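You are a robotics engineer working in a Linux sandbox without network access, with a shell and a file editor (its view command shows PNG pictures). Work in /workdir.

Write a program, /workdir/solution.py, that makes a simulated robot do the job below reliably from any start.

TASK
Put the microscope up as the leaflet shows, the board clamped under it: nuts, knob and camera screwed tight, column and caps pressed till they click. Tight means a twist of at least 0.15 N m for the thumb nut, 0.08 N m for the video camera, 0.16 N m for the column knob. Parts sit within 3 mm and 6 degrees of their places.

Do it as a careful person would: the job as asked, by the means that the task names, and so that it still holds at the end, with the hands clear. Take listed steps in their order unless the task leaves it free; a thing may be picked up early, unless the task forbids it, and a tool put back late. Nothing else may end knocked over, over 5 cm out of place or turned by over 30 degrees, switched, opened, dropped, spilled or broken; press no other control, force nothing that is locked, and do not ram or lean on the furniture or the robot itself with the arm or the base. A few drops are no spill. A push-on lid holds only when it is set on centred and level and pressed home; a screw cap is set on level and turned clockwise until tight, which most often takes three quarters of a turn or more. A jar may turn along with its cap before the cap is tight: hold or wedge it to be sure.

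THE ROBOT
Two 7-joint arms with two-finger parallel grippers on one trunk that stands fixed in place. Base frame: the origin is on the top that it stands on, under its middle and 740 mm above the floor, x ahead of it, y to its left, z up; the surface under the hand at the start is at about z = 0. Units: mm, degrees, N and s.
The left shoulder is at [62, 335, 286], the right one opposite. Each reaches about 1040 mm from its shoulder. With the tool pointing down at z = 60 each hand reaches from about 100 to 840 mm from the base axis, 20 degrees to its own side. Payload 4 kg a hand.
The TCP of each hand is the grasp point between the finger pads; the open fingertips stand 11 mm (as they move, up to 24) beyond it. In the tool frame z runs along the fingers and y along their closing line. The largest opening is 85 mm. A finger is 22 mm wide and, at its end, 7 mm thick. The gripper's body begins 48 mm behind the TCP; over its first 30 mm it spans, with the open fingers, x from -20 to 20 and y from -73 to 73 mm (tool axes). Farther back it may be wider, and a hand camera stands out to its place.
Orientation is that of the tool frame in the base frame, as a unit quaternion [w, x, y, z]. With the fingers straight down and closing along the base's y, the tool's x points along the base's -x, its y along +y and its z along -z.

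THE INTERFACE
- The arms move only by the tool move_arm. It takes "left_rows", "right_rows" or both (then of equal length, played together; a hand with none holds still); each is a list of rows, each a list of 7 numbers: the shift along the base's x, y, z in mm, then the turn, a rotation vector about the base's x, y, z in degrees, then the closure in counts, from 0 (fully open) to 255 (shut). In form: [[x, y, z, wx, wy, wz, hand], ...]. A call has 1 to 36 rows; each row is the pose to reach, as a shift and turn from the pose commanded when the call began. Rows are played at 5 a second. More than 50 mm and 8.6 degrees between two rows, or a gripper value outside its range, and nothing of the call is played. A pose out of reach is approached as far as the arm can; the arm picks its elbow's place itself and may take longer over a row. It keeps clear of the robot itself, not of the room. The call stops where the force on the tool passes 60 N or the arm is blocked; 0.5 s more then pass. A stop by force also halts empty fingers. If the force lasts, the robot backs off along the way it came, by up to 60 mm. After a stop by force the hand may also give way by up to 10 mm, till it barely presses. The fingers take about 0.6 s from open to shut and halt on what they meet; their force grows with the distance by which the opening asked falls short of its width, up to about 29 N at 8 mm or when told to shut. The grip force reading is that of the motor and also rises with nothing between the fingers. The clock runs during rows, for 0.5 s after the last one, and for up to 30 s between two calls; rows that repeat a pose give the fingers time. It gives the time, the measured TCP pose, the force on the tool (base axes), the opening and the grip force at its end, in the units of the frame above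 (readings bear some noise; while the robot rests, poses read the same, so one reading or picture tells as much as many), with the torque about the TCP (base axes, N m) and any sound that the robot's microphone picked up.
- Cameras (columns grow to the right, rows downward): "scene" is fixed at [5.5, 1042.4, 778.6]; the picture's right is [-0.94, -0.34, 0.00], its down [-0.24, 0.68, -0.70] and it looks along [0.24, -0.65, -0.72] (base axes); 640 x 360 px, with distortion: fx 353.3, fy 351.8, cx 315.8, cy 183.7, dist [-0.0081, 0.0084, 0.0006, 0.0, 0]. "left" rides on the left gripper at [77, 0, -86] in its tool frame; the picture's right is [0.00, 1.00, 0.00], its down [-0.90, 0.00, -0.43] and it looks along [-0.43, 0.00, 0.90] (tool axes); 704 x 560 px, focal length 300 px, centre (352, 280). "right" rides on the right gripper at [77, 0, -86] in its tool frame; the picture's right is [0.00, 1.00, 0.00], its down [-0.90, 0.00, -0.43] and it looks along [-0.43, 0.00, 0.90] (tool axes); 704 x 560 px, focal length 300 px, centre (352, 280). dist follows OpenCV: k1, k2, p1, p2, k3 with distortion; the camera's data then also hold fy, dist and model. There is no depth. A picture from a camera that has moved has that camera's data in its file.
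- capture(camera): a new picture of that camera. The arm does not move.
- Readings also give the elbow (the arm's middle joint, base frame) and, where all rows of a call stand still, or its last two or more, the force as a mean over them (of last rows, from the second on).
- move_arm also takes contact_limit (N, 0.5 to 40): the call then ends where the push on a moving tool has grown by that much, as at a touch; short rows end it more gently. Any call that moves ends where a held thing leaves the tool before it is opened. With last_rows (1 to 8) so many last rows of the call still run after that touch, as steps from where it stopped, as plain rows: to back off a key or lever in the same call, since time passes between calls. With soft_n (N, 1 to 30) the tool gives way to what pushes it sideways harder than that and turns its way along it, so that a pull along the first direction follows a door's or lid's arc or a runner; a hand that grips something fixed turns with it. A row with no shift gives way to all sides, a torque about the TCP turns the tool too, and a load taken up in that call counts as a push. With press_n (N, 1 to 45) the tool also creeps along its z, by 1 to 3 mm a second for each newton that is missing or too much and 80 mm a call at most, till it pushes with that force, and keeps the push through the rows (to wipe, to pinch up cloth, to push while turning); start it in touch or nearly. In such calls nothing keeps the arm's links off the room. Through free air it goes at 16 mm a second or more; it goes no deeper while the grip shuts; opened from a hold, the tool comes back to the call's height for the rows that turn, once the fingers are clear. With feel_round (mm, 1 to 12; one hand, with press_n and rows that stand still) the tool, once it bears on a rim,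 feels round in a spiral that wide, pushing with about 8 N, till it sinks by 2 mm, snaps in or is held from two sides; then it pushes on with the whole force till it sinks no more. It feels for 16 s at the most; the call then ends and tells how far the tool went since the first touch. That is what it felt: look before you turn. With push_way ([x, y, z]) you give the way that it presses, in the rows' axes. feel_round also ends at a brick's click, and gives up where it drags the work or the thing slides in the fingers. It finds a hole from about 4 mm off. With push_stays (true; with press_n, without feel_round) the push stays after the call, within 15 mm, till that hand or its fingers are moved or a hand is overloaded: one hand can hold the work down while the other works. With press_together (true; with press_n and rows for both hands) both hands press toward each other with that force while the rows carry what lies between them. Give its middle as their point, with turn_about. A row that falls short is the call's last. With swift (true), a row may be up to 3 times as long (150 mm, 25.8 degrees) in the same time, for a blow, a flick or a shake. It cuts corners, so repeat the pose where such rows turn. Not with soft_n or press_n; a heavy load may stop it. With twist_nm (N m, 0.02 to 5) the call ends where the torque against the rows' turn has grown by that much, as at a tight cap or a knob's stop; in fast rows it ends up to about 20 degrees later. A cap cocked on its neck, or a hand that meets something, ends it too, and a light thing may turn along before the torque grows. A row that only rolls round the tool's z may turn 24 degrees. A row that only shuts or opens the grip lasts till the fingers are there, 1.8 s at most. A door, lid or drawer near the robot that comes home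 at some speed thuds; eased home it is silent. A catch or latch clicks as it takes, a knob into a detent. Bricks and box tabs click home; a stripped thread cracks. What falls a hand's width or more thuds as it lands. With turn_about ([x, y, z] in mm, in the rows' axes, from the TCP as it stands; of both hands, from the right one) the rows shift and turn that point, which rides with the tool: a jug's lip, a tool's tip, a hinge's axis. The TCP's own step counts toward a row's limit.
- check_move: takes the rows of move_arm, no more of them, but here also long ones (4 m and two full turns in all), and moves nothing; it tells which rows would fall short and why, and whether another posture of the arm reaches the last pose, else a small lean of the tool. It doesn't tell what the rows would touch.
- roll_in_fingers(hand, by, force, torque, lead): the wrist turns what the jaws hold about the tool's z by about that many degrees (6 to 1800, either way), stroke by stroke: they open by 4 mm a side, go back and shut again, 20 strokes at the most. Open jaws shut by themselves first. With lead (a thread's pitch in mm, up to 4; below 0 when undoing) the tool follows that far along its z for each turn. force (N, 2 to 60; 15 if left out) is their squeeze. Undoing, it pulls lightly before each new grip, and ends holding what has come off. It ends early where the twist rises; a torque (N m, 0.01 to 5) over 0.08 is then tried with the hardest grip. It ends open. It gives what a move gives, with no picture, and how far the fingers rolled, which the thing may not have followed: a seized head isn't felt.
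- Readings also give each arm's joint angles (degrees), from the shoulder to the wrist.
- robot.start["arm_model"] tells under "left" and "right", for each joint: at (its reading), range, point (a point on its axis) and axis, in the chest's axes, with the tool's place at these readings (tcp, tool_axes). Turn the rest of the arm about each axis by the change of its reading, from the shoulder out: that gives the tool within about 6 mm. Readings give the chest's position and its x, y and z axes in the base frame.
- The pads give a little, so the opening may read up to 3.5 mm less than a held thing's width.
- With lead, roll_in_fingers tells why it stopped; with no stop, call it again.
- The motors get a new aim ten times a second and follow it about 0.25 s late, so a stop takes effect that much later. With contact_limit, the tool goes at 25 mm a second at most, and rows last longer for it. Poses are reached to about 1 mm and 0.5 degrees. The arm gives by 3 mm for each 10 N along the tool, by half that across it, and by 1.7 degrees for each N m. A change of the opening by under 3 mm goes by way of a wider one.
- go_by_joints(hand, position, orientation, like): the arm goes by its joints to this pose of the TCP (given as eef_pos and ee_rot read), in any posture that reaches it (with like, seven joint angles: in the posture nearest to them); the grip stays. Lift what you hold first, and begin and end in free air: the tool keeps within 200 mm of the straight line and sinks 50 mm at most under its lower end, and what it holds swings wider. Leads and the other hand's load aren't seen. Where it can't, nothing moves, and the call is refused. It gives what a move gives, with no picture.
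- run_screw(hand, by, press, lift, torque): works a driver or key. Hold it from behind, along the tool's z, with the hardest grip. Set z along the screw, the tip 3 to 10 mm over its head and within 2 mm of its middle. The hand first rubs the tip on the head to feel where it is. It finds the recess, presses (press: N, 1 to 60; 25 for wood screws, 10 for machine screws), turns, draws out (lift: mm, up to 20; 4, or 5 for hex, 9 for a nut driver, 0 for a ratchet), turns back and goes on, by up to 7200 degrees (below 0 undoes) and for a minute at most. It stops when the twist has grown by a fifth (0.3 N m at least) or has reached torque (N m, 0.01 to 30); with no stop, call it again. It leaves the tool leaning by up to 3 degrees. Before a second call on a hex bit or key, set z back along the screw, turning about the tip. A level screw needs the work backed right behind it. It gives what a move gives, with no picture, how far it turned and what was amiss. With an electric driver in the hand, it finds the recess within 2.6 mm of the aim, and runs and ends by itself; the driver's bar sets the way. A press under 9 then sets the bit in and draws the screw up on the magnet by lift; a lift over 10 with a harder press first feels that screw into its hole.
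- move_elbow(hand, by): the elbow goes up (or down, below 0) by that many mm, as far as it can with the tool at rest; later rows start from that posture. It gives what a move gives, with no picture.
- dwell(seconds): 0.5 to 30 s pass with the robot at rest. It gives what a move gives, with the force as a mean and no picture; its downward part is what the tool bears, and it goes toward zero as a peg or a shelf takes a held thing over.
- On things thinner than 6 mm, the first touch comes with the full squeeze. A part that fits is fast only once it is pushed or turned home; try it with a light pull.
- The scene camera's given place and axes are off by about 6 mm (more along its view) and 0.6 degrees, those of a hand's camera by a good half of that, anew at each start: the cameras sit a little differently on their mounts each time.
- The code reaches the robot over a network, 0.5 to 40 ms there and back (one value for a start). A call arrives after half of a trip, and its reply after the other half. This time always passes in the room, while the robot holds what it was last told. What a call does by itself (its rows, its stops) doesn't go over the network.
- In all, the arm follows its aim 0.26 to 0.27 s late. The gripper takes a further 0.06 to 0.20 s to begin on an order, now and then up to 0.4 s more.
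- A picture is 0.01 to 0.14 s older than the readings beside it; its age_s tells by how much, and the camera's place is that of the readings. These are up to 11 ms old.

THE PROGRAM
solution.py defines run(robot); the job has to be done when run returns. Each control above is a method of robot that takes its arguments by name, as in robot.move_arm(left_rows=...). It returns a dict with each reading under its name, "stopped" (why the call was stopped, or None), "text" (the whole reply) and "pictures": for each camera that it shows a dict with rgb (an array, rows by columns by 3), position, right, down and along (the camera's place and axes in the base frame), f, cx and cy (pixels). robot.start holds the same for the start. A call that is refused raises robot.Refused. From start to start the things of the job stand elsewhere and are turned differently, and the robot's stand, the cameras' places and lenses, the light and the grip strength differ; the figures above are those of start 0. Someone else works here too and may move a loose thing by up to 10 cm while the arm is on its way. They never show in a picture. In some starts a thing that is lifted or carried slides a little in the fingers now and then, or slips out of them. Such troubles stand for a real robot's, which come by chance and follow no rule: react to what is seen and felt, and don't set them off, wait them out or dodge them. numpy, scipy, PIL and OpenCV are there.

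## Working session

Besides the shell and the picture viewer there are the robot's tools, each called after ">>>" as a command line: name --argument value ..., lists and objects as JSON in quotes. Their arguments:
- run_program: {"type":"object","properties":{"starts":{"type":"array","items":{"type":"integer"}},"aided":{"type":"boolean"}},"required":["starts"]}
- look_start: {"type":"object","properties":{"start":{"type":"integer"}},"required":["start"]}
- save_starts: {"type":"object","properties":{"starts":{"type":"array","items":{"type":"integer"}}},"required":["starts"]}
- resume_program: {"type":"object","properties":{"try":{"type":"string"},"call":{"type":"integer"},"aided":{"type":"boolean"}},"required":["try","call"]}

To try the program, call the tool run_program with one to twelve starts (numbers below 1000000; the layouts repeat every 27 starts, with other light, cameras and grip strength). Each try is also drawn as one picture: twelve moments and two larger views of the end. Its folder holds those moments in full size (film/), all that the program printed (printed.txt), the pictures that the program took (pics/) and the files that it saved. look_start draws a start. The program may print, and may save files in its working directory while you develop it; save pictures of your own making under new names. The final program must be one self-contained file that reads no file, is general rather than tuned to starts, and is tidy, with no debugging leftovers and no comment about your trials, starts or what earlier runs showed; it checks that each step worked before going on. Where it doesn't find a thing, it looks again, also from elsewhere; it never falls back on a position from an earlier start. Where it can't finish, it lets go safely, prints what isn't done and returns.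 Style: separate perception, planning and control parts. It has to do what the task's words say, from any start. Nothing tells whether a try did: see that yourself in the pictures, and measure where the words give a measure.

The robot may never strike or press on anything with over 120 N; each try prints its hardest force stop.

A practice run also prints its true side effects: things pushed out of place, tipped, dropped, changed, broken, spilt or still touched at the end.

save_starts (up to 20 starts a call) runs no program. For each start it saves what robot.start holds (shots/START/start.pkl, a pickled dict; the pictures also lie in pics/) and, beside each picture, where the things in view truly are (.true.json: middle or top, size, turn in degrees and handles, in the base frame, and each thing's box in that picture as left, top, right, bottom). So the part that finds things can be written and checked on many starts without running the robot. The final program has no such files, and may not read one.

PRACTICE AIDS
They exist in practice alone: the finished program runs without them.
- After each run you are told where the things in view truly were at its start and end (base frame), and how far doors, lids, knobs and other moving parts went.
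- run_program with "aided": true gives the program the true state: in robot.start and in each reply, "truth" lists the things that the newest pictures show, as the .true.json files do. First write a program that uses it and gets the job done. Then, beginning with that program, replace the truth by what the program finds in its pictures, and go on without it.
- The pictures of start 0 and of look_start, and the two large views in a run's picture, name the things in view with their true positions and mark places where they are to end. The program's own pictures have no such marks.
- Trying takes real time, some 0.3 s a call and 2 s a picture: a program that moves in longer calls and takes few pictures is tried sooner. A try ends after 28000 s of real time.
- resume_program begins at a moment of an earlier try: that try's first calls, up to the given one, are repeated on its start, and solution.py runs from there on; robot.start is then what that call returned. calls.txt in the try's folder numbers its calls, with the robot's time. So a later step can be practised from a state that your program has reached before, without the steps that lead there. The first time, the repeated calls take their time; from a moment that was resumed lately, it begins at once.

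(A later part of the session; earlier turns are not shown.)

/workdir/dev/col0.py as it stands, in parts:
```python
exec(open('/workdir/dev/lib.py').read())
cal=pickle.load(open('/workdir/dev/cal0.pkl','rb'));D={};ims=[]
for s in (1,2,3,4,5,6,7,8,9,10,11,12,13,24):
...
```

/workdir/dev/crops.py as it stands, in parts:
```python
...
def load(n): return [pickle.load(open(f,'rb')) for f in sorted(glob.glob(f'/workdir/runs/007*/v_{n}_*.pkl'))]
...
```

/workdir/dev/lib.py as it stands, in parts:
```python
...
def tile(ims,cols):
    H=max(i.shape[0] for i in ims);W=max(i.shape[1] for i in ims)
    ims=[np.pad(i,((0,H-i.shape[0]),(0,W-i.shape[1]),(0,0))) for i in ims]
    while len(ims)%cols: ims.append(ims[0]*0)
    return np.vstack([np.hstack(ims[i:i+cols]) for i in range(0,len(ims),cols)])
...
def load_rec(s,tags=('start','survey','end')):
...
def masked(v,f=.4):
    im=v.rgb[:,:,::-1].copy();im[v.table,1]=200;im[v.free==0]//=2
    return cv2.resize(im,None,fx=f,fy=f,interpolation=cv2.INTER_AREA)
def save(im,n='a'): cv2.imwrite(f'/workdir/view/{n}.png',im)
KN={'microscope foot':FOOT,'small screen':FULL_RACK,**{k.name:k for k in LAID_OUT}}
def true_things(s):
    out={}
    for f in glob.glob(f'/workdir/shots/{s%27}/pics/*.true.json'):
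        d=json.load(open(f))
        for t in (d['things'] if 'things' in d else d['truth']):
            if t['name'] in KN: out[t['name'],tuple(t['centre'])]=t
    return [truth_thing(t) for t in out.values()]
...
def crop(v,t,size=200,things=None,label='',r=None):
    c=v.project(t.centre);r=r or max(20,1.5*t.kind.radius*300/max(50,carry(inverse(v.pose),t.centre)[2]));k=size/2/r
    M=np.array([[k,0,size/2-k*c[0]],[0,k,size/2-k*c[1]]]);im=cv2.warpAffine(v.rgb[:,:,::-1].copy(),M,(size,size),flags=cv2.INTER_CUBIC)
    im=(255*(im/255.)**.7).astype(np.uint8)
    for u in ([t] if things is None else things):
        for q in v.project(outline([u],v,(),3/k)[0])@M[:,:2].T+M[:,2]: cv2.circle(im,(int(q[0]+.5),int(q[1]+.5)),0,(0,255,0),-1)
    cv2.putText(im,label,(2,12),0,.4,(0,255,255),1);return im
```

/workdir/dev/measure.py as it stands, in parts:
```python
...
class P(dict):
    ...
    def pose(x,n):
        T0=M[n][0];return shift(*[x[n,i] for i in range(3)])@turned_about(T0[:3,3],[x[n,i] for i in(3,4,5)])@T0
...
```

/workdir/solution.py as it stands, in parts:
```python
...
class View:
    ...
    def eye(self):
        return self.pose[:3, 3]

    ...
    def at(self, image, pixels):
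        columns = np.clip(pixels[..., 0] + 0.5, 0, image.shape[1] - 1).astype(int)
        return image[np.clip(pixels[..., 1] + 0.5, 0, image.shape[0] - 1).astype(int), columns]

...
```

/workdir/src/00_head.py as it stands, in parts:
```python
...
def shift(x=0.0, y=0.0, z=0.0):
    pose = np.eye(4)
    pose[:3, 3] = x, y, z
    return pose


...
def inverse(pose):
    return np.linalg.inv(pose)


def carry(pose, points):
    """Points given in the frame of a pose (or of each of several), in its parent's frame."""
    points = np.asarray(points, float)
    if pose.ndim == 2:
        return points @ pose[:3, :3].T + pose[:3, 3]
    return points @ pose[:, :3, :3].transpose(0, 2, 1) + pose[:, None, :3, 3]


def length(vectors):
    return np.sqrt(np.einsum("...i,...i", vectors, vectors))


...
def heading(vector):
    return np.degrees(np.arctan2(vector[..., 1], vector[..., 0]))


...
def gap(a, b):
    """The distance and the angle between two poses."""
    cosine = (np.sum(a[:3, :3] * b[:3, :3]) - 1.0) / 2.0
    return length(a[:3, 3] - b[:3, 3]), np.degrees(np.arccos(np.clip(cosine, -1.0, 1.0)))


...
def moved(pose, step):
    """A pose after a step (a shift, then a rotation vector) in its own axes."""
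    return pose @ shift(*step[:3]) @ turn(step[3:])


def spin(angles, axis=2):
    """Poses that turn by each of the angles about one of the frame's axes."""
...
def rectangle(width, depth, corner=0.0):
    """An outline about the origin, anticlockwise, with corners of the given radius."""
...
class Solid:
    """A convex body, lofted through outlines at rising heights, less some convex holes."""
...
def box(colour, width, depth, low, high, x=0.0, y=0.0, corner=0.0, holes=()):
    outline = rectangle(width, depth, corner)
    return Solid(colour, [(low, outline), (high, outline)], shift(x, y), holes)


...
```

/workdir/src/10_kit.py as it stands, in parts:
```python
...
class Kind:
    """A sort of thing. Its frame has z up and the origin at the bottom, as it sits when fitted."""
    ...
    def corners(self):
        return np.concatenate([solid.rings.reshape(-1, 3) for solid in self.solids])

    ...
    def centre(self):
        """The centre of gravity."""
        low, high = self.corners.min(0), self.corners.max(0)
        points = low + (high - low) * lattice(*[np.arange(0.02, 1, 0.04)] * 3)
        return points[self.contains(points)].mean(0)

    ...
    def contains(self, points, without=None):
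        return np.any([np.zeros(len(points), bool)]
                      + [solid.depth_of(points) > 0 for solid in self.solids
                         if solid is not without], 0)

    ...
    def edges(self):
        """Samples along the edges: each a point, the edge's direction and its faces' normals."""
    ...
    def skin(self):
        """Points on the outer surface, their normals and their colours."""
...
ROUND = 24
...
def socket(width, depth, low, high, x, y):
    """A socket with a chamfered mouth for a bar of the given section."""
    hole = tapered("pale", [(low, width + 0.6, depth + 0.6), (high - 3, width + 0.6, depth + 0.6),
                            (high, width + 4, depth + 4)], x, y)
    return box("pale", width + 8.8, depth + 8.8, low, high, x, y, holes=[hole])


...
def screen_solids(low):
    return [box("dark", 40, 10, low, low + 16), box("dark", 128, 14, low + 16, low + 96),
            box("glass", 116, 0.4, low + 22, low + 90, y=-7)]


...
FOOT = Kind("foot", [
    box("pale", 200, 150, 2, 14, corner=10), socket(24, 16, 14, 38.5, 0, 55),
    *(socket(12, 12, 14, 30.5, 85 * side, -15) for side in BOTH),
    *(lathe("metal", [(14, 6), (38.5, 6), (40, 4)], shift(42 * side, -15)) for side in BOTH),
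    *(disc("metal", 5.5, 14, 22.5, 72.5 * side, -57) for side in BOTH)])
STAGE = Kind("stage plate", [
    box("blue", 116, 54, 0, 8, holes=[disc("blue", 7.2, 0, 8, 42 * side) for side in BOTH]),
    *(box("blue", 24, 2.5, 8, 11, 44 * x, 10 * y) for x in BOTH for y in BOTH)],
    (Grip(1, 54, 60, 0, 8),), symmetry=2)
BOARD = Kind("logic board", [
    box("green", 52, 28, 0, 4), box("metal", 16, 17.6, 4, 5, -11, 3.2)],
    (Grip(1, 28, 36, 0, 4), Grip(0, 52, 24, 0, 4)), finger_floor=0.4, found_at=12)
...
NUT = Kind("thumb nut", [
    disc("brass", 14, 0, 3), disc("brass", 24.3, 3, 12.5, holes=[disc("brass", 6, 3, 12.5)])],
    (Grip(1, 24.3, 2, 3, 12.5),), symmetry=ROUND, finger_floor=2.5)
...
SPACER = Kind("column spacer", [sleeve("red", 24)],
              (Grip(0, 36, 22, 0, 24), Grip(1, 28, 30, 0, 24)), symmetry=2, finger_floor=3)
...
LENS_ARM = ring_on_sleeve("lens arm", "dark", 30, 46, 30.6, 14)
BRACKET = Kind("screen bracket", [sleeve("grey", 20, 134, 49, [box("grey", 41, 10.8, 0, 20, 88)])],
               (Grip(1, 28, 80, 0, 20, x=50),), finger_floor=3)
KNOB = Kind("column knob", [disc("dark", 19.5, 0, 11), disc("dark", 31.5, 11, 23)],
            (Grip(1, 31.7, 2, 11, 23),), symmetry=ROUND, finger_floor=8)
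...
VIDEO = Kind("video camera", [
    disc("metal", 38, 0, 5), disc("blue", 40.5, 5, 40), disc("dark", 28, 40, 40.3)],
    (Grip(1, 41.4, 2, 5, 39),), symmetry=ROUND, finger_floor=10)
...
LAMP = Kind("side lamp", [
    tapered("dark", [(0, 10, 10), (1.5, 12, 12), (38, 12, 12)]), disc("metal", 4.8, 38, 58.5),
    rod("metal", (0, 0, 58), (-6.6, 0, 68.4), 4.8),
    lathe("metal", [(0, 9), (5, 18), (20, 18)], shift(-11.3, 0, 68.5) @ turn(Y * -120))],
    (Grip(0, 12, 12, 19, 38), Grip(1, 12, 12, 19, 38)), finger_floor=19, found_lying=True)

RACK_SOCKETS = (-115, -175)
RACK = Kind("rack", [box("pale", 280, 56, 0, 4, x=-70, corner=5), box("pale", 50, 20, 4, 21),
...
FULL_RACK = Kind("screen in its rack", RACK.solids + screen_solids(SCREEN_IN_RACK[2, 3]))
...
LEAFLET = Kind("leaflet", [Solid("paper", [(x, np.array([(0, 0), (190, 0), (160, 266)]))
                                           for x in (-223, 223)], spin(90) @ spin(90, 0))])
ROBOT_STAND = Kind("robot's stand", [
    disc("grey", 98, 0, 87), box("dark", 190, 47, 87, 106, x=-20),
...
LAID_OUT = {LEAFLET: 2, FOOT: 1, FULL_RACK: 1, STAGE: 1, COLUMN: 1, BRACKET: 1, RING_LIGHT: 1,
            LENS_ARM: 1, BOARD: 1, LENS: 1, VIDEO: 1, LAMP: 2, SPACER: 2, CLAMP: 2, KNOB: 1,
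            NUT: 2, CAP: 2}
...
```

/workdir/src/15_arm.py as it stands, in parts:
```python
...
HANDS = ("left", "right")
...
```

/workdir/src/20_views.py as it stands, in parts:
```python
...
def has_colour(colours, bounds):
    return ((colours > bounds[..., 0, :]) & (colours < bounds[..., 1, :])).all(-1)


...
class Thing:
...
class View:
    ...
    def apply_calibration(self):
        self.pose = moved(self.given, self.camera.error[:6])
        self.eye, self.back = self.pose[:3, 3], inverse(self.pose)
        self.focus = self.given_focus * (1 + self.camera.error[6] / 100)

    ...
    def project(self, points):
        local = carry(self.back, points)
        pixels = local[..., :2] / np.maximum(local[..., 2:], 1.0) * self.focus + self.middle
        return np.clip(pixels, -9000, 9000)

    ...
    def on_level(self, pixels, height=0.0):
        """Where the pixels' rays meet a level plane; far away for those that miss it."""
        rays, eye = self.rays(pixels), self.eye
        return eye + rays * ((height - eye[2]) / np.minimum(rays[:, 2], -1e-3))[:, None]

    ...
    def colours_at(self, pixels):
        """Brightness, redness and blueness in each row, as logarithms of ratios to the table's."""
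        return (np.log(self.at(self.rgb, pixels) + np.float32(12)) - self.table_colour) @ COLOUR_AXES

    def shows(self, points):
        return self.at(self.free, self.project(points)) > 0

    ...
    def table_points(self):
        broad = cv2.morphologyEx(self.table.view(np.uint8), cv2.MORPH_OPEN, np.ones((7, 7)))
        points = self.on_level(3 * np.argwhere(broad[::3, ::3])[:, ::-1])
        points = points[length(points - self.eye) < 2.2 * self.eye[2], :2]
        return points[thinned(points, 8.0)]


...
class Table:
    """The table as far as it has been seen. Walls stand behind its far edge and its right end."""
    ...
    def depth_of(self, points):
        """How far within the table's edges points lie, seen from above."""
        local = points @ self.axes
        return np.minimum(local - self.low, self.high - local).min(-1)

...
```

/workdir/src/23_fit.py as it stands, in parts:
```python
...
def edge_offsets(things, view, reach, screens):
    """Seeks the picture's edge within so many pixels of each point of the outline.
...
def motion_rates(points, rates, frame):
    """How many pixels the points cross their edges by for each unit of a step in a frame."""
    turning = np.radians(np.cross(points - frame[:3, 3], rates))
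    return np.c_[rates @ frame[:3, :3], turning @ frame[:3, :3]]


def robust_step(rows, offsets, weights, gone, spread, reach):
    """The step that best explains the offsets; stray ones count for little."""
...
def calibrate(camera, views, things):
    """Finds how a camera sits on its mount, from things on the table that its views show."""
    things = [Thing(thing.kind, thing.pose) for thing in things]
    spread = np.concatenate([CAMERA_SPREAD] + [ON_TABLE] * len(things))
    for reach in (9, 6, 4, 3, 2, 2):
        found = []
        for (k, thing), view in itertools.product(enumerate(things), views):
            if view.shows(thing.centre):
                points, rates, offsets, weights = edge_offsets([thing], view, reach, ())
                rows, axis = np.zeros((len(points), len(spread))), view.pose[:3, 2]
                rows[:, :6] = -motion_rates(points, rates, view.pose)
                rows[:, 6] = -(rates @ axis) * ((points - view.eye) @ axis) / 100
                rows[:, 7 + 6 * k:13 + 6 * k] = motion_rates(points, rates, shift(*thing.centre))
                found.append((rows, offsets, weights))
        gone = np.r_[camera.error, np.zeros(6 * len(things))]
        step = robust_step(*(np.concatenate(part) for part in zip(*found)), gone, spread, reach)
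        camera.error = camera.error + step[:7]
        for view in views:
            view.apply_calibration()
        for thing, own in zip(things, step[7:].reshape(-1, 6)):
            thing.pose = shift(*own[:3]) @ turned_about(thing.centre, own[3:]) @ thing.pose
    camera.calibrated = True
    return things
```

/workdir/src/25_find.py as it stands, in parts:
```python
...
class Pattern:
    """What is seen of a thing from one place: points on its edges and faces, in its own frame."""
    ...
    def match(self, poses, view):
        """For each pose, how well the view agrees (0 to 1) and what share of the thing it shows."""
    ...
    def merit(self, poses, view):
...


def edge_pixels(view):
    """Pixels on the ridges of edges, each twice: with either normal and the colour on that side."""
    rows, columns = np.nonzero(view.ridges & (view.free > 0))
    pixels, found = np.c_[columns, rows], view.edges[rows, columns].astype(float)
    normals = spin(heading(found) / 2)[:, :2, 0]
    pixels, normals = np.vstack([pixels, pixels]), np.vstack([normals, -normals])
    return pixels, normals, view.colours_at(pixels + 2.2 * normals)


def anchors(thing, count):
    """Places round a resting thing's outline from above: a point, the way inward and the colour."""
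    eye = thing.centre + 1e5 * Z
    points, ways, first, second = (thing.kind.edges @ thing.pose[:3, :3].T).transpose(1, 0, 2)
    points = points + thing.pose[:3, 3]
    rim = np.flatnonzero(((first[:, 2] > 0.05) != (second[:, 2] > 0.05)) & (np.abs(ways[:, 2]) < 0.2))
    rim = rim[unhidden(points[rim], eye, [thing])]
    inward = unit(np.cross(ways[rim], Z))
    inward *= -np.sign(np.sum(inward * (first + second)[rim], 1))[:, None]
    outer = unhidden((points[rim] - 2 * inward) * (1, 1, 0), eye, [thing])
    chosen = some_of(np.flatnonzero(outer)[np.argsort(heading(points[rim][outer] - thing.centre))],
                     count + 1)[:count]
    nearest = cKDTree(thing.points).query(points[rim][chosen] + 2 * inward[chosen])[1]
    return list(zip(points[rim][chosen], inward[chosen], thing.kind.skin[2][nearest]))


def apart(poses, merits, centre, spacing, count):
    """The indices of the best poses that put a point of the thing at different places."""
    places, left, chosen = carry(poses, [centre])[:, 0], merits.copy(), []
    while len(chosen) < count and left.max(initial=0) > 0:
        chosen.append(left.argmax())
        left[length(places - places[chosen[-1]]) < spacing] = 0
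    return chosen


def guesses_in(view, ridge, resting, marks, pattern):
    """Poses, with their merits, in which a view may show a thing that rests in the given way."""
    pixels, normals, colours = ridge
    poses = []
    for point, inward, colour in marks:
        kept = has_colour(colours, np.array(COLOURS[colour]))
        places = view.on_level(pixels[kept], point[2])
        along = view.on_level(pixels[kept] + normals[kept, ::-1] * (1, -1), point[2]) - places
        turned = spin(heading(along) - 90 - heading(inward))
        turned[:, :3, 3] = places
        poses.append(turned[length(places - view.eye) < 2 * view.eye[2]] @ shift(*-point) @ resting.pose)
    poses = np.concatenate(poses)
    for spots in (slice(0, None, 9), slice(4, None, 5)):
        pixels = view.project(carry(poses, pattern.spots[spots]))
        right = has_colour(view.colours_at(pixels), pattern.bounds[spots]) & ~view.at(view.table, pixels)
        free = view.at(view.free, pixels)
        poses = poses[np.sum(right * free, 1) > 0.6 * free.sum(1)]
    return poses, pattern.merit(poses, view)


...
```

View /workdir/view/a.png

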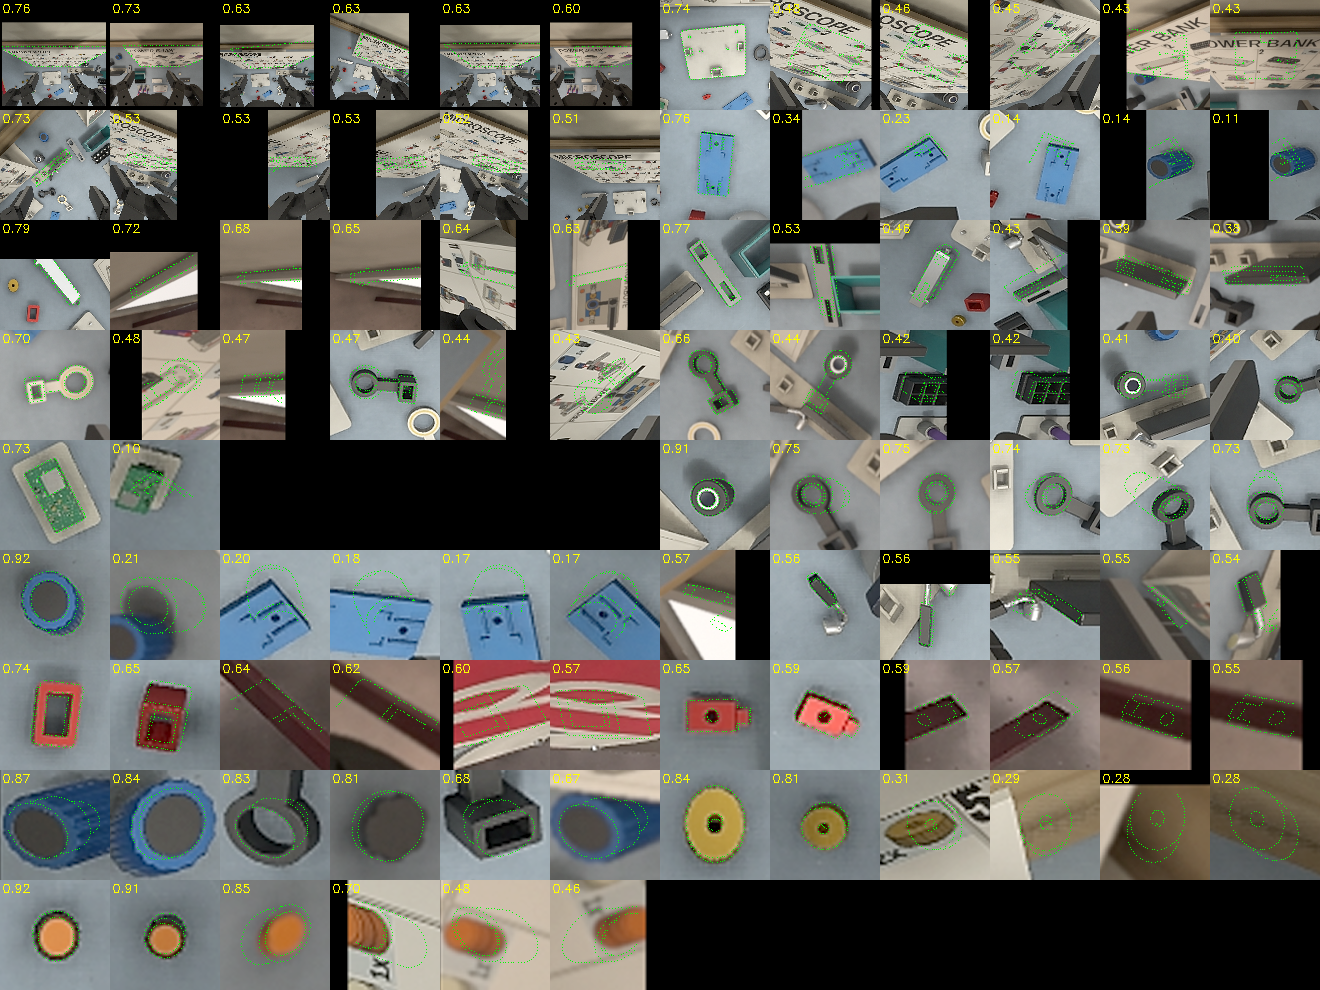

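```bash
cd /workdir && python - <<'EOF'
s=open('src/25_find.py').read()
a=s.index('def edge_pixels(');b=s.index('def anchors(')
s=s[:a]+'''def edge_pixels(view, region):
    """Pixels on the ridges of edges, each twice: with either normal and the colour on that side."""
    rows, columns = np.nonzero(view.ridges & region & (view.free > 0))
    pixels, found = np.c_[columns, rows], view.edges[rows, columns].astype(float)
    normals = spin(heading(found) / 2)[:, :2, 0]
    pixels, normals = np.vstack([pixels, pixels]), np.vstack([normals, -normals])
    return pixels, normals, view.colours_at(pixels + 2.2 * normals)


'''+s[b:]
a=s.index('def guesses_in(')
s=s[:a]+'''def better_half(marks):
    marks = np.sort(marks)
    return marks[(len(marks) - 1) // 2:].sum() / (len(marks) // 2 + 1.2)


def agreement(thing, views, screens=()):
    """How well the better half of the views that show a thing agree with it; None without any."""
    marks = []
    for view in views:
        if view.shows(thing.points[::7]).mean() > 0.3:
            mark, share = Pattern(thing, view.eye, 80, screens).match(thing.pose, view)
            if share > 0.35:
                marks.append(mark)
    return better_half(marks) if marks else None


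def overlap(one, other):
    """Whether two things would take up much of the same space."""
    if length(one.centre - other.centre) > one.kind.radius + other.kind.radius:
        return False
    return any(b.kind.contains(carry(inverse(b.pose) @ a.pose, a.kind.skin[0] - a.kind.skin[1])).mean() > 0.12
               for a, b in ((one, other), (other, one)))


class Finder:
    """Finds things that lie on the table, wherever the views show them."""

    def __init__(self, views, table):
        self.views, self.table = views, table
        self.ridges = [edge_pixels(view, cv2.dilate(view.table.view(np.uint8), np.ones((33, 33))) > 0)
                       for view in views]

    def guesses_in(self, view, ridge, resting, marks, pattern):
        """The poses in which one of the marks on a thing's outline falls on an edge of its colour."""
        pixels, normals, colours = ridge
        poses = []
        for point, inward, colour in marks:
            kept = has_colour(colours, np.array(COLOURS[colour]))
            places = view.on_level(pixels[kept], point[2])
            along = view.on_level(pixels[kept] + normals[kept, ::-1] * (1, -1), point[2]) - places
            kept = (length(places - view.eye) < 2 * view.eye[2]) & (self.table.depth_of(places) > -30)
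            turned = spin(heading(along[kept]) - 90 - heading(inward))
            turned[:, :3, 3] = places[kept]
            poses.append(turned @ (shift(*-point) @ resting.pose))
        poses = np.concatenate(poses)
        for spots in (slice(0, None, 9), slice(4, None, 5)):
            pixels = view.project(carry(poses, pattern.spots[spots]))
            right = has_colour(view.colours_at(pixels), pattern.bounds[spots]) & ~view.at(view.table, pixels)
            free = view.at(view.free, pixels)
            poses = poses[np.sum(right * free, 1) > 0.6 * free.sum(1)]
        return poses[apart(poses, pattern.merit(poses, view), resting.kind, 5)]

    def guesses(self, resting):
        """Poses of a thing that rests in one way, with the merit of each in all the views."""
        marks, pattern = anchors(resting, 8), Pattern(resting, resting.centre + 1e5 * Z, 36)
        poses = np.concatenate([self.guesses_in(view, ridge, resting, marks, pattern)
                                for view, ridge in zip(self.views, self.ridges)])
        matches = np.array([pattern.match(poses, view) for view in self.views])
        return poses, np.array([better_half(marks[shares > 0.5]) for marks, shares in matches.T])

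    def find(self, kind, count, known, rests=None):
        """The best things of a kind, with their agreements, where none of the known ones is."""
        found = [self.guesses(Thing(kind, rest)) for rest in rests or kind.usual_rests]
        poses, merits = (np.concatenate(part) for part in zip(*found))
        things = [Thing(kind, pose) for pose in poses[apart(poses, merits, kind, 12 * count)]]
        things = [thing for thing in things if not any(overlap(thing, other) for other in known)]
        marks, chosen = {}, []
        for thing in things[:4 * count]:
            views = best_views(thing, self.views, 7)
            fit([thing], views, ON_TABLE, (6, 3), screens=known)
            if kind.found_lying:
                fit([thing], views, LEANING, (3, 2), screens=known)
            marks[thing] = agreement(thing, views, known) or 0.0
        for thing in sorted(marks, key=marks.get, reverse=True):
            if not any(overlap(thing, other) for other in known + chosen):
                chosen.append(thing)
        return [(thing, marks[thing]) for thing in chosen]


def best_views(thing, views, count):
    """The nearest views that show most of a thing."""
    points = thing.points[::7]
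    showing = [view for view in views if view.shows(points).mean() > 0.4]
    return sorted(showing or views, key=lambda view: length(view.eye - thing.centre))[:count]
'''
a=s.index('def apart(');b=s.index('def better_half(')
s=s[:a]+'''def apart(poses, merits, kind, count):
    """The indices of the best poses that differ from each other by more than a fit would mend."""
    places, left, chosen = carry(poses, [kind.centre])[:, 0], merits.copy(), []
    while len(chosen) < count and left.max(initial=0) > 0.1:
        chosen.append(left.argmax())
        alike = (poses[chosen[-1]] @ kind.likenesses)[:, :3, :3].reshape(-1, 9)
        aligned = (poses[:, :3, :3].reshape(-1, 9) @ alike.T).max(1) > 2.7
        left[aligned & (length(places - places[chosen[-1]]) < 10)] = 0
    return chosen


'''+s[b:]
open('src/25_find.py','w').write(s)
EOF
cat > dev/det0.py <<'EOF'
exec(open('/workdir/dev/lib.py').read())
cal=pickle.load(open('/workdir/dev/cal0.pkl','rb'));ims=[];big=[]
s=int(sys.argv[1]);V,c=load_rec(s);tb=Table(V);V=[v for v in V if v.name!='scene']
for h in HANDS: c[h].error=cal[s,h][0]
for v in V: v.apply_calibration()
f=Finder(V,tb);known=[]
for k,n in LAID_OUT.items():
    t=time.time();F=f.find(k,n,known);dt=time.time()-t
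    print(k.name,np.array([m for t,m in F]),'%.1f'%dt);known+=[t for t,m in F[:n]]
    if k in(LEAFLET,FULL_RACK):
        for t,m in F[:n]: big+=[crop(v,t,380,r=330 if k is LEAFLET else 130) for v in best_views(t,V,7)[::2]]
save(tile(big,4))
EOF
python dev/det0.py 4
```

```text
leaflet [0.6  0.55] 2.6
foot [0.69] 2.6
screen in its rack [0.61] 2.6
stage plate [0.77] 0.4
column [0.71] 4.1
screen bracket [0.74] 1.0
ring light [0.71 0.26] 2.8
lens arm [0.74 0.31] 1.4
logic board [0.65] 0.4
zoom lens [0.79 0.2  0.08] 2.0
video camera [0.8] 0.4
side lamp [0.53 0.52 0.3  0.29 0.26 0.07] 4.0
column spacer [0.77 0.72] 0.4
board clamp [0.57 0.56] 0.4
column knob [0.72 0.41 0.36 0.31] 2.2
thumb nut [0.77 0.75 0.18 0.16 0.16 0.15 0.13] 1.1
dimmer cap [0.81 0.77 0.33] 0.5
```

View /workdir/view/a.png

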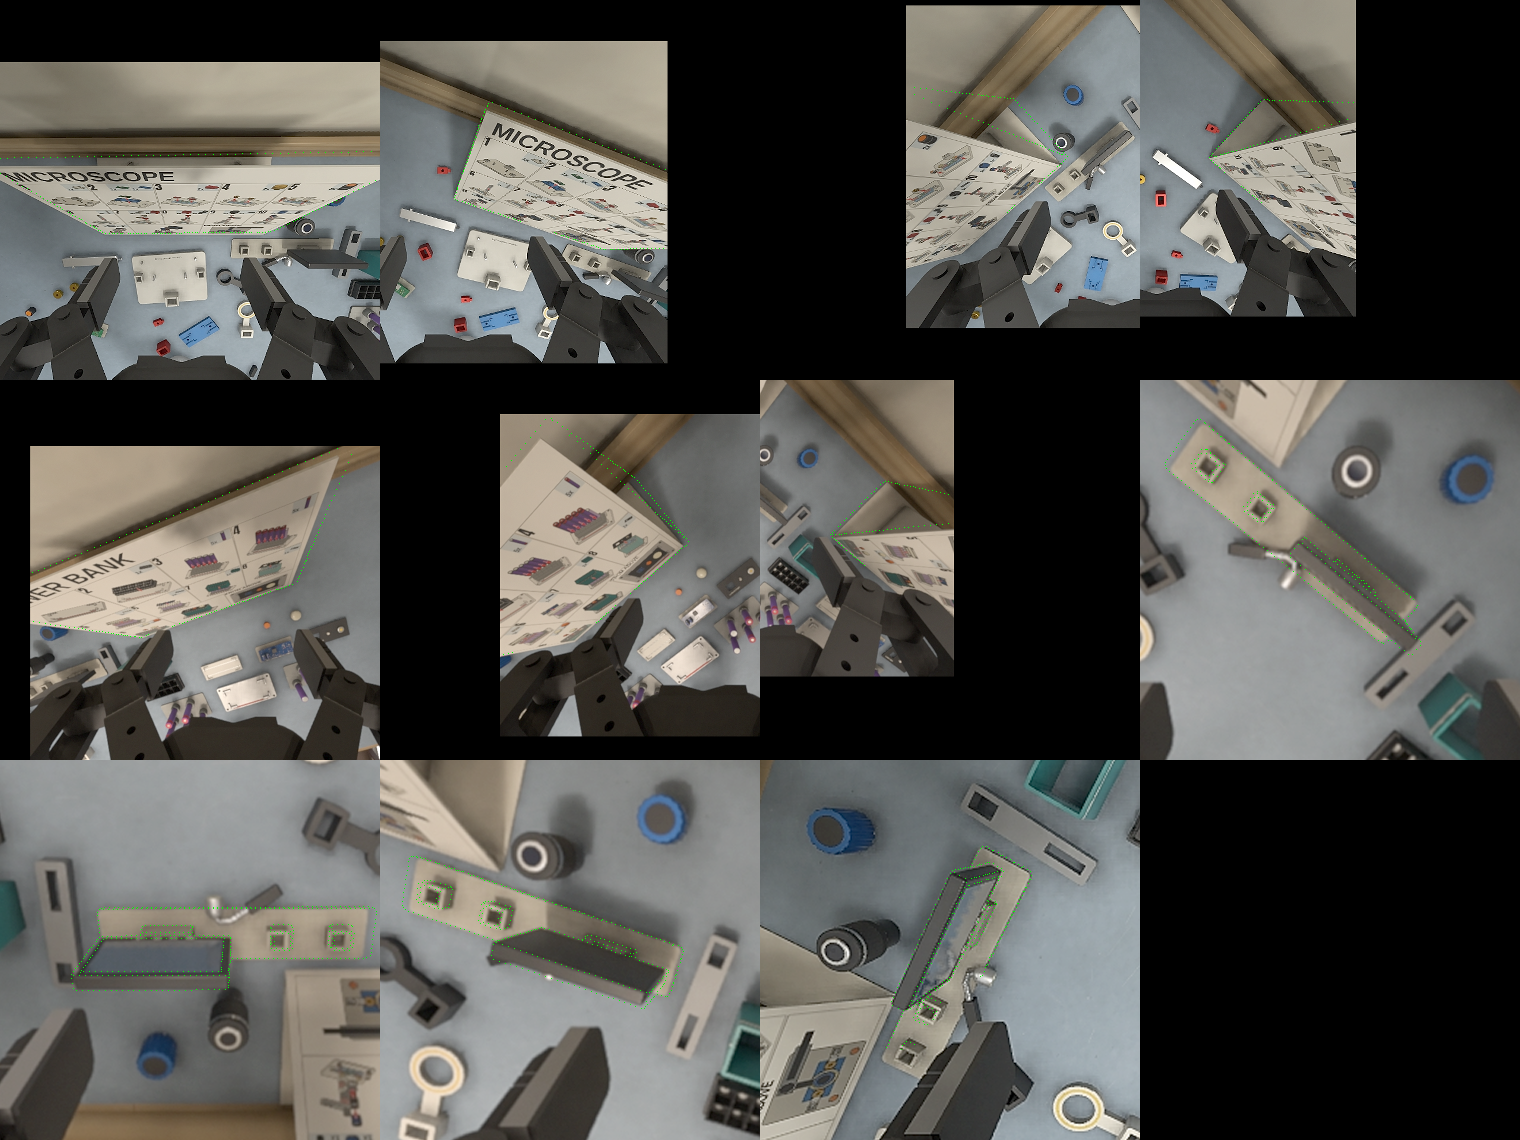

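```bash
cd /workdir && cat > dev/dimfit.py <<'EOF'
def dimfit(make,p,pose,views,free,reaches=(10,8,6,4,3,2,2),screens=(),spread=ON_TABLE):
    p=dict(p);t=Thing(make(p),pose)
    for R in reaches:
        P,rates,off,w=(np.concatenate(a) for a in zip(*[edge_offsets([t],v,R,screens) for v in views]))
        E=np.concatenate([s.edges for s in t.kind.solids]);L=carry(inverse(t.pose),P);d=E[:,1]-E[:,0]
        u=np.clip(np.einsum('pej,ej->pe',L[:,None]-E[:,0],d)/(d*d).sum(1),0,1);i=length(L[:,None]-E[:,0]-u[...,None]*d).argmin(1);u=u[np.arange(len(i)),i][:,None]
        rows=[motion_rates(P,rates,t.pose)]
        for k in free:
            E2=np.concatenate([s.edges for s in make({**p,k:p[k]+.1}).solids])-E
            rows.append((((E2[i,0]*(1-u)+E2[i,1]*u)@t.pose[:3,:3].T)*rates).sum(1)[:,None]/.1)
        st=robust_step(np.hstack(rows),off,w,np.zeros(6+len(free)),np.r_[spread,[5]*len(free)],R)
        for k,x in zip(free,st[6:]): p[k]+=x
        t=Thing(make(p),moved(t.pose,st[:6]))
    return t,p
EOF
cat > /tmp/t.py <<'EOF'
exec(open('/workdir/dev/lib.py').read());exec(open('/workdir/dev/dimfit.py').read())
cal=pickle.load(open('/workdir/dev/cal0.pkl','rb'));big=[]
def mk(p): return Kind('l',[box('paper',p['w'],p['d'],0,3,y=p['d']/2),Solid('paper',[(z,rectangle(p['w'],3)) for z in(0,p['L'])],shift(0,2,1)@spin(p['a']-90,0))])
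def mr(p): return Kind('r',[box("pale",p['a']+p['b'],p['d'],0,p['h'],x=(p['a']-p['b'])/2,corner=5),box("pale",p['sw'],p['sd'],p['h'],p['sh']),*(socket(12,12,p['h'],p['lh'],x,0) for x in (p['x1'],p['x2'])),*screen_solids(p['z'])])
for s in (4,7,10,12):
    V,c=load_rec(s);tb=Table(V);V=[v for v in V if v.name!='scene']
    for h in HANDS: c[h].error=cal[s,h][0]
    for v in V: v.apply_calibration()
    f=Finder(V,tb)
    for t,m in sorted(f.find(LEAFLET,2,[])[:2],key=lambda a:-a[0].centre[1]):
        vs=best_views(t,V,16);u,p=dimfit(mk,dict(w=440,d=190,L=300,a=59),t.pose,vs,['w','d','L','a'])
        print(s,u.pose[:2,3],heading(u.pose[:3,0]).round(),{k:round(x,1) for k,x in p.items()},agreement(u,vs[:7]))
        if s==4: big+=[crop(v,u,300,r=330) for v in vs[:8:2]]
    t=f.find(FULL_RACK,1,[])[0][0];p=dict(a=70,b=210,d=56,h=4,sw=50,sd=20,sh=21,lh=21,x1=-115,x2=-175,z=7)
    u,p=dimfit(mr,p,t.pose,best_views(t,V,16),list(p),(3,3,2,2,2));print(' '.join(f'{k}={x:.1f}' for k,x in p.items()))
save(tile(big,4))
EOF
python /tmp/t.py | sed 's/np.float64//g'
```

```text
4 [518.63 310.32] -89.0 {'w': (441.4), 'd': (192.7), 'L': (305.3), 'a': (60.2)} 0.7295024673316022
4 [ 516.93 -438.14] -90.0 {'w': (421.1), 'd': (194.7), 'L': (305.3), 'a': (60.4)} 0.8265365651708149
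a=68.1 b=201.1 d=55.4 h=4.9 sw=51.2 sd=21.3 sh=22.2 lh=19.9 x1=-109.8 x2=-170.0 z=7.8
7 [518.45 113.28] -90.0 {'w': (436.4), 'd': (191.3), 'L': (302.7), 'a': (60.5)} 0.7545806612909242
7 [ 519.16 -646.23] -90.0 {'w': (428.5), 'd': (191.3), 'L': (310.4), 'a': (60.0)} 0.7045133831961805
a=70.2 b=199.5 d=55.2 h=5.2 sw=51.2 sd=20.7 sh=22.6 lh=20.1 x1=-108.6 x2=-168.7 z=8.0
10 [ 519.35 -108.57] -90.0 {'w': (425.4), 'd': (193.5), 'L': (302.8), 'a': (59.7)} 0.8426558014941412
10 [ 519.13 -844.75] -90.0 {'w': (435.0), 'd': (192.7), 'L': (305.6), 'a': (61.0)} 0.8001379181177948
a=69.2 b=201.8 d=52.6 h=4.4 sw=48.6 sd=19.6 sh=25.4 lh=19.9 x1=-110.8 x2=-170.9 z=8.1
12 [525.07 118.65] -90.0 {'w': (420.1), 'd': (192.2), 'L': (307.2), 'a': (60.7)} 0.8697732983994776
a=69.8 b=203.8 d=54.4 h=4.9 sw=51.3 sd=19.9 sh=23.2 lh=20.3 x1=-109.1 x2=-169.1 z=6.6
```

View /workdir/view/a.png

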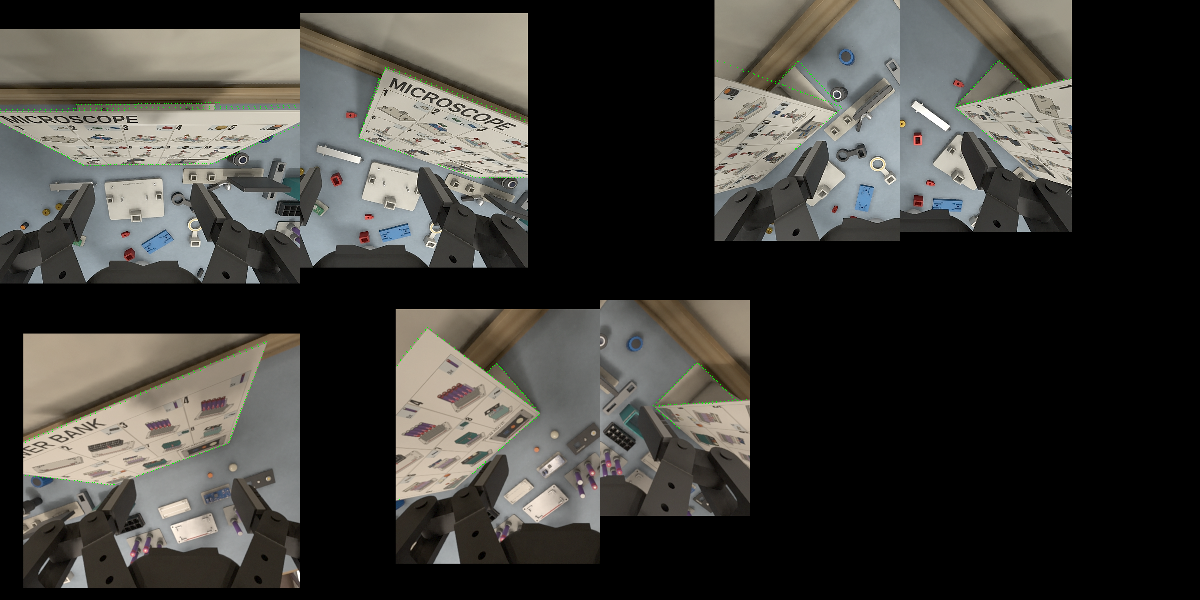

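```bash
cd /workdir && python - <<'EOF'
s=open('src/10_kit.py').read()
a=s.index('RACK_SOCKETS =');b=s.index('ROBOT_STAND =')
s=s[:a]+'''RACK_SOCKETS = (-110, -170)
RACK = Kind("rack", [box("pale", 270, 55, 0, 4.5, x=-65, corner=5), box("pale", 51, 21, 4.5, 22),
                     *(socket(12, 12, 4.5, 20.5, x, 0) for x in RACK_SOCKETS)])
SCREEN_IN_RACK = shift(z=7)
FULL_RACK = Kind("screen in its rack", RACK.solids + screen_solids(SCREEN_IN_RACK[2, 3]))
BOARD_STAND = Kind("board stand", [box("pale", 70, 50, 0, 4, corner=5),
                                   box("pale", 36, 16, 4, 12)])
LEAFLET = Kind("leaflet", [
    box("paper", 420, 192, 0, 3, y=96),
    Solid("paper", [(z, rectangle(420, 3)) for z in (0, 304)], shift(0, 2, 1) @ spin(-30, 0))])
'''+s[b:]
open('src/10_kit.py','w').write(s)
s=open('src/25_find.py').read()
s+='''

CONVINCING = 0.4


def find_kit(views, table):
    """All that is laid out, as far as the hand cameras' views show it; calibrates those cameras."""
    sets = {camera: [view for view in views if view.camera is camera]
            for camera in dict.fromkeys(view.camera for view in views)}
    for camera, own in sets.items():
        finder, landmarks = Finder(own, table), []
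        for kind in (FOOT, STAGE, BRACKET, LENS_ARM, BOARD, VIDEO, SPACER, NUT):
            landmarks += [thing for thing, mark in finder.find(kind, LAID_OUT[kind], landmarks)[:LAID_OUT[kind]]
                          if mark > 0.6 * CONVINCING]
        calibrate(camera, own, landmarks)
    finder, things = Finder([view for view in views if view.camera.calibrated] or views, table), []
    for kind, count in LAID_OUT.items():
        found = finder.find(kind, count, things)
        MARKS[kind] = [mark for _, mark in found]
        things += [thing for thing, mark in found[:count] if mark > CONVINCING]
    for camera, own in sets.items():
        calibrate(camera, own, [thing for thing in things
                                if thing.kind is not LEAFLET and not thing.kind.found_lying])
    return things
MARKS={}
'''
open('src/25_find.py','w').write(s)
s=open('src/23_fit.py').read()
s=s.replace('''    things = [Thing(thing.kind, thing.pose) for thing in things]
''','''    things = [Thing(thing.kind, thing.pose) for thing in things
              if sum(view.shows(thing.centre) for view in views) >= 3]
    if len(things) < 2:
        return
''').replace("    camera.calibrated = True\n    return things\n","    camera.calibrated = True\n")
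open('src/23_fit.py','w').write(s)
EOF
cat > dev/det1.py <<'EOF'
exec(open('/workdir/dev/lib.py').read())
cal=pickle.load(open('/workdir/dev/cal0.pkl','rb'));os.makedirs('/workdir/dev/found',exist_ok=True)
for s in map(int,sys.argv[1:]):
    V,c=load_rec(s);tb=Table(V);V=[v for v in V if v.name!='scene'];t0=time.process_time()
    T=find_kit(V,tb);dt=time.process_time()-t0;bad=[]
    for g in true_things(s):
        own=[t for t in T if t.kind is g.kind]
        if g.kind.found_lying:
            m=(g.kind.corners.min(0)+g.kind.corners.max(0))/2
            d=min([(length((carry(t.pose,m)-carry(g.pose,m))[:2])-3,0) for t in own]+[(999,0)])
        else: d=min([gap(t.pose@l,g.pose) for t in own for l in g.kind.likenesses]+[(999,0)],key=sum)
        if d[0]>4 or d[1]>(8 if g.kind.symmetry==ROUND else 4): bad.append((g.kind.name,np.round(d)))
    e=[np.abs(c[h].error-cal[s,h][0])[:3].max() if (s,h) in cal else -1 for h in HANDS]
    print(s,'%.0fs'%dt,'wall',heading(tb.axes[:,0]),[c[h].calibrated for h in HANDS],np.round(e,1),bad,' '.join('%s %.2f/%.2f'%(k.name.split()[-1],(MARKS[k]+[0,0,0])[n-1],(MARKS[k]+[0,0,0])[n]) for k,n in LAID_OUT.items() if (MARKS[k]+[0,0,0])[n-1]<.55 or (MARKS[k]+[0,0,0])[n]>.35),flush=True)
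    pickle.dump(([(t.kind.name,t.pose) for t in T],{h:c[h].error for h in HANDS},vars(tb)),open(f'/workdir/dev/found/{s}.pkl','wb'))
EOF
export OPENBLAS_NUM_THREADS=1; (python dev/det1.py 0 1 2 3 4 5 6 7 > /tmp/o1 2>&1 &  python dev/det1.py 8 9 10 11 12 13 24 > /tmp/o2 2>&1; wait); cat /tmp/o1 /tmp/o2
```

```text
0 16s wall 0.0 [True, True] [-1 -1] [] leaflet 0.49/0.00 lamp 0.52/0.25 clamp 0.49/0.00 knob 0.63/0.38
1 28s wall 0.5 [True, True] [0.7 2.9] [] column 0.65/0.56 lamp 0.52/0.28 clamp 0.53/0.08
2 26s wall 0.0 [True, True] [0.4 0.8] [] leaflet 0.23/0.00 light 0.44/0.24 lamp 0.46/0.16 knob 0.71/0.44
3 32s wall 45.0 [True, True] [0.6 0.4] [] leaflet 0.00/0.00 arm 0.75/0.37 lamp 0.53/0.30 knob 0.77/0.51
4 42s wall 0.0 [True, True] [0.3 0.9] [] lamp 0.53/0.30 knob 0.72/0.43
5 40s wall 0.0 [True, True] [0.3 0.7] [] lamp 0.52/0.34 clamp 0.51/0.14 knob 0.77/0.38
6 35s wall -0.5 [True, True] [0.4 0.6] [] leaflet 0.00/0.00 knob 0.72/0.39 cap 0.85/0.37
7 38s wall -5.5 [True, True] [0.5 0.8] [] arm 0.77/0.39 lamp 0.53/0.23 clamp 0.54/0.18 knob 0.75/0.51
8 33s wall 0.0 [True, True] [0.6 0.7] [('board clamp', array([  0., 180.]))] lamp 0.51/0.28 clamp 0.53/0.00 knob 0.73/0.36
9 25s wall 44.5 [True, True] [0.6 0.5] [] leaflet 0.00/0.00 arm 0.76/0.40 lamp 0.52/0.25 clamp 0.51/0.22 knob 0.75/0.52
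10 32s wall 0.0 [True, True] [2.3 0.7] [] leaflet 0.00/0.00 arm 0.75/0.35 lamp 0.51/0.39 clamp 0.55/0.00 knob 0.73/0.51 cap 0.85/0.40
11 36s wall 0.0 [True, True] [0.5 0.6] [] leaflet 0.00/0.00 lamp 0.51/0.38 knob 0.72/0.45
12 40s wall 0.0 [True, True] [0.2 0.4] [] light 0.57/0.38 lamp 0.55/0.27 knob 0.73/0.41 cap 0.84/0.40
13 35s wall 0.0 [True, True] [0.4 1.8] [('side lamp', array([216.,   0.]))] lamp 0.19/0.15 knob 0.71/0.70
24 39s wall 0.0 [True, True] [1.  0.5] [('side lamp', array([54.,  0.]))] lamp 0.22/0.00 clamp 0.51/0.14 knob 0.76/0.52
```

```bash
cd /workdir && cat >> dev/lib.py <<'EOF'
def load_found(s,views=True):
    T,E,tb=pickle.load(open(f'/workdir/dev/found/{s}.pkl','rb'));table=Table.__new__(Table);vars(table).update(tb);V=None
    if views:
        V,c=load_rec(s);V=[v for v in V if v.name!='scene']
        for h in HANDS: c[h].error=E[h];c[h].calibrated=True
        for v in V: v.apply_calibration()
    return [Thing(KN[n],p) for n,p in T],V,table
EOF
cat > /tmp/t.py <<'EOF'
exec(open('/workdir/dev/lib.py').read());ims=[]
for s,pl in ((13,[(494,-410),(412,-207)]),(24,[(507,109)])):
    T,V,tb=load_found(s)
    for p in pl:
        t=Thing(LAMP,shift(*p,-30));ims+=[crop(v,t,170,things=[u for u in T if u.kind is LAMP],r=55) for v in best_views(t,V,8)]
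    if s==13:
        for t,m in Finder(V,tb).find(KNOB,1,[t for t in T if t.kind is not KNOB])[:2]:
            print(t.centre);ims+=([crop(v,t,170,r=40) for v in best_views(t,V,4)]*4)[:4]
save(tile(ims,8))
V,c=load_rec(7)
for i,v in enumerate(V):
    P=v.table_points();n=((P[:,0]>730)|(P[:,0]<-100)).sum()
    if n: print(i,n);save(masked(v,.6),'b')
EOF
python /tmp/t.py
```

```text
[ 536.16 -285.21   14.04]
[ 156.78 -317.     14.04]
9 26
```

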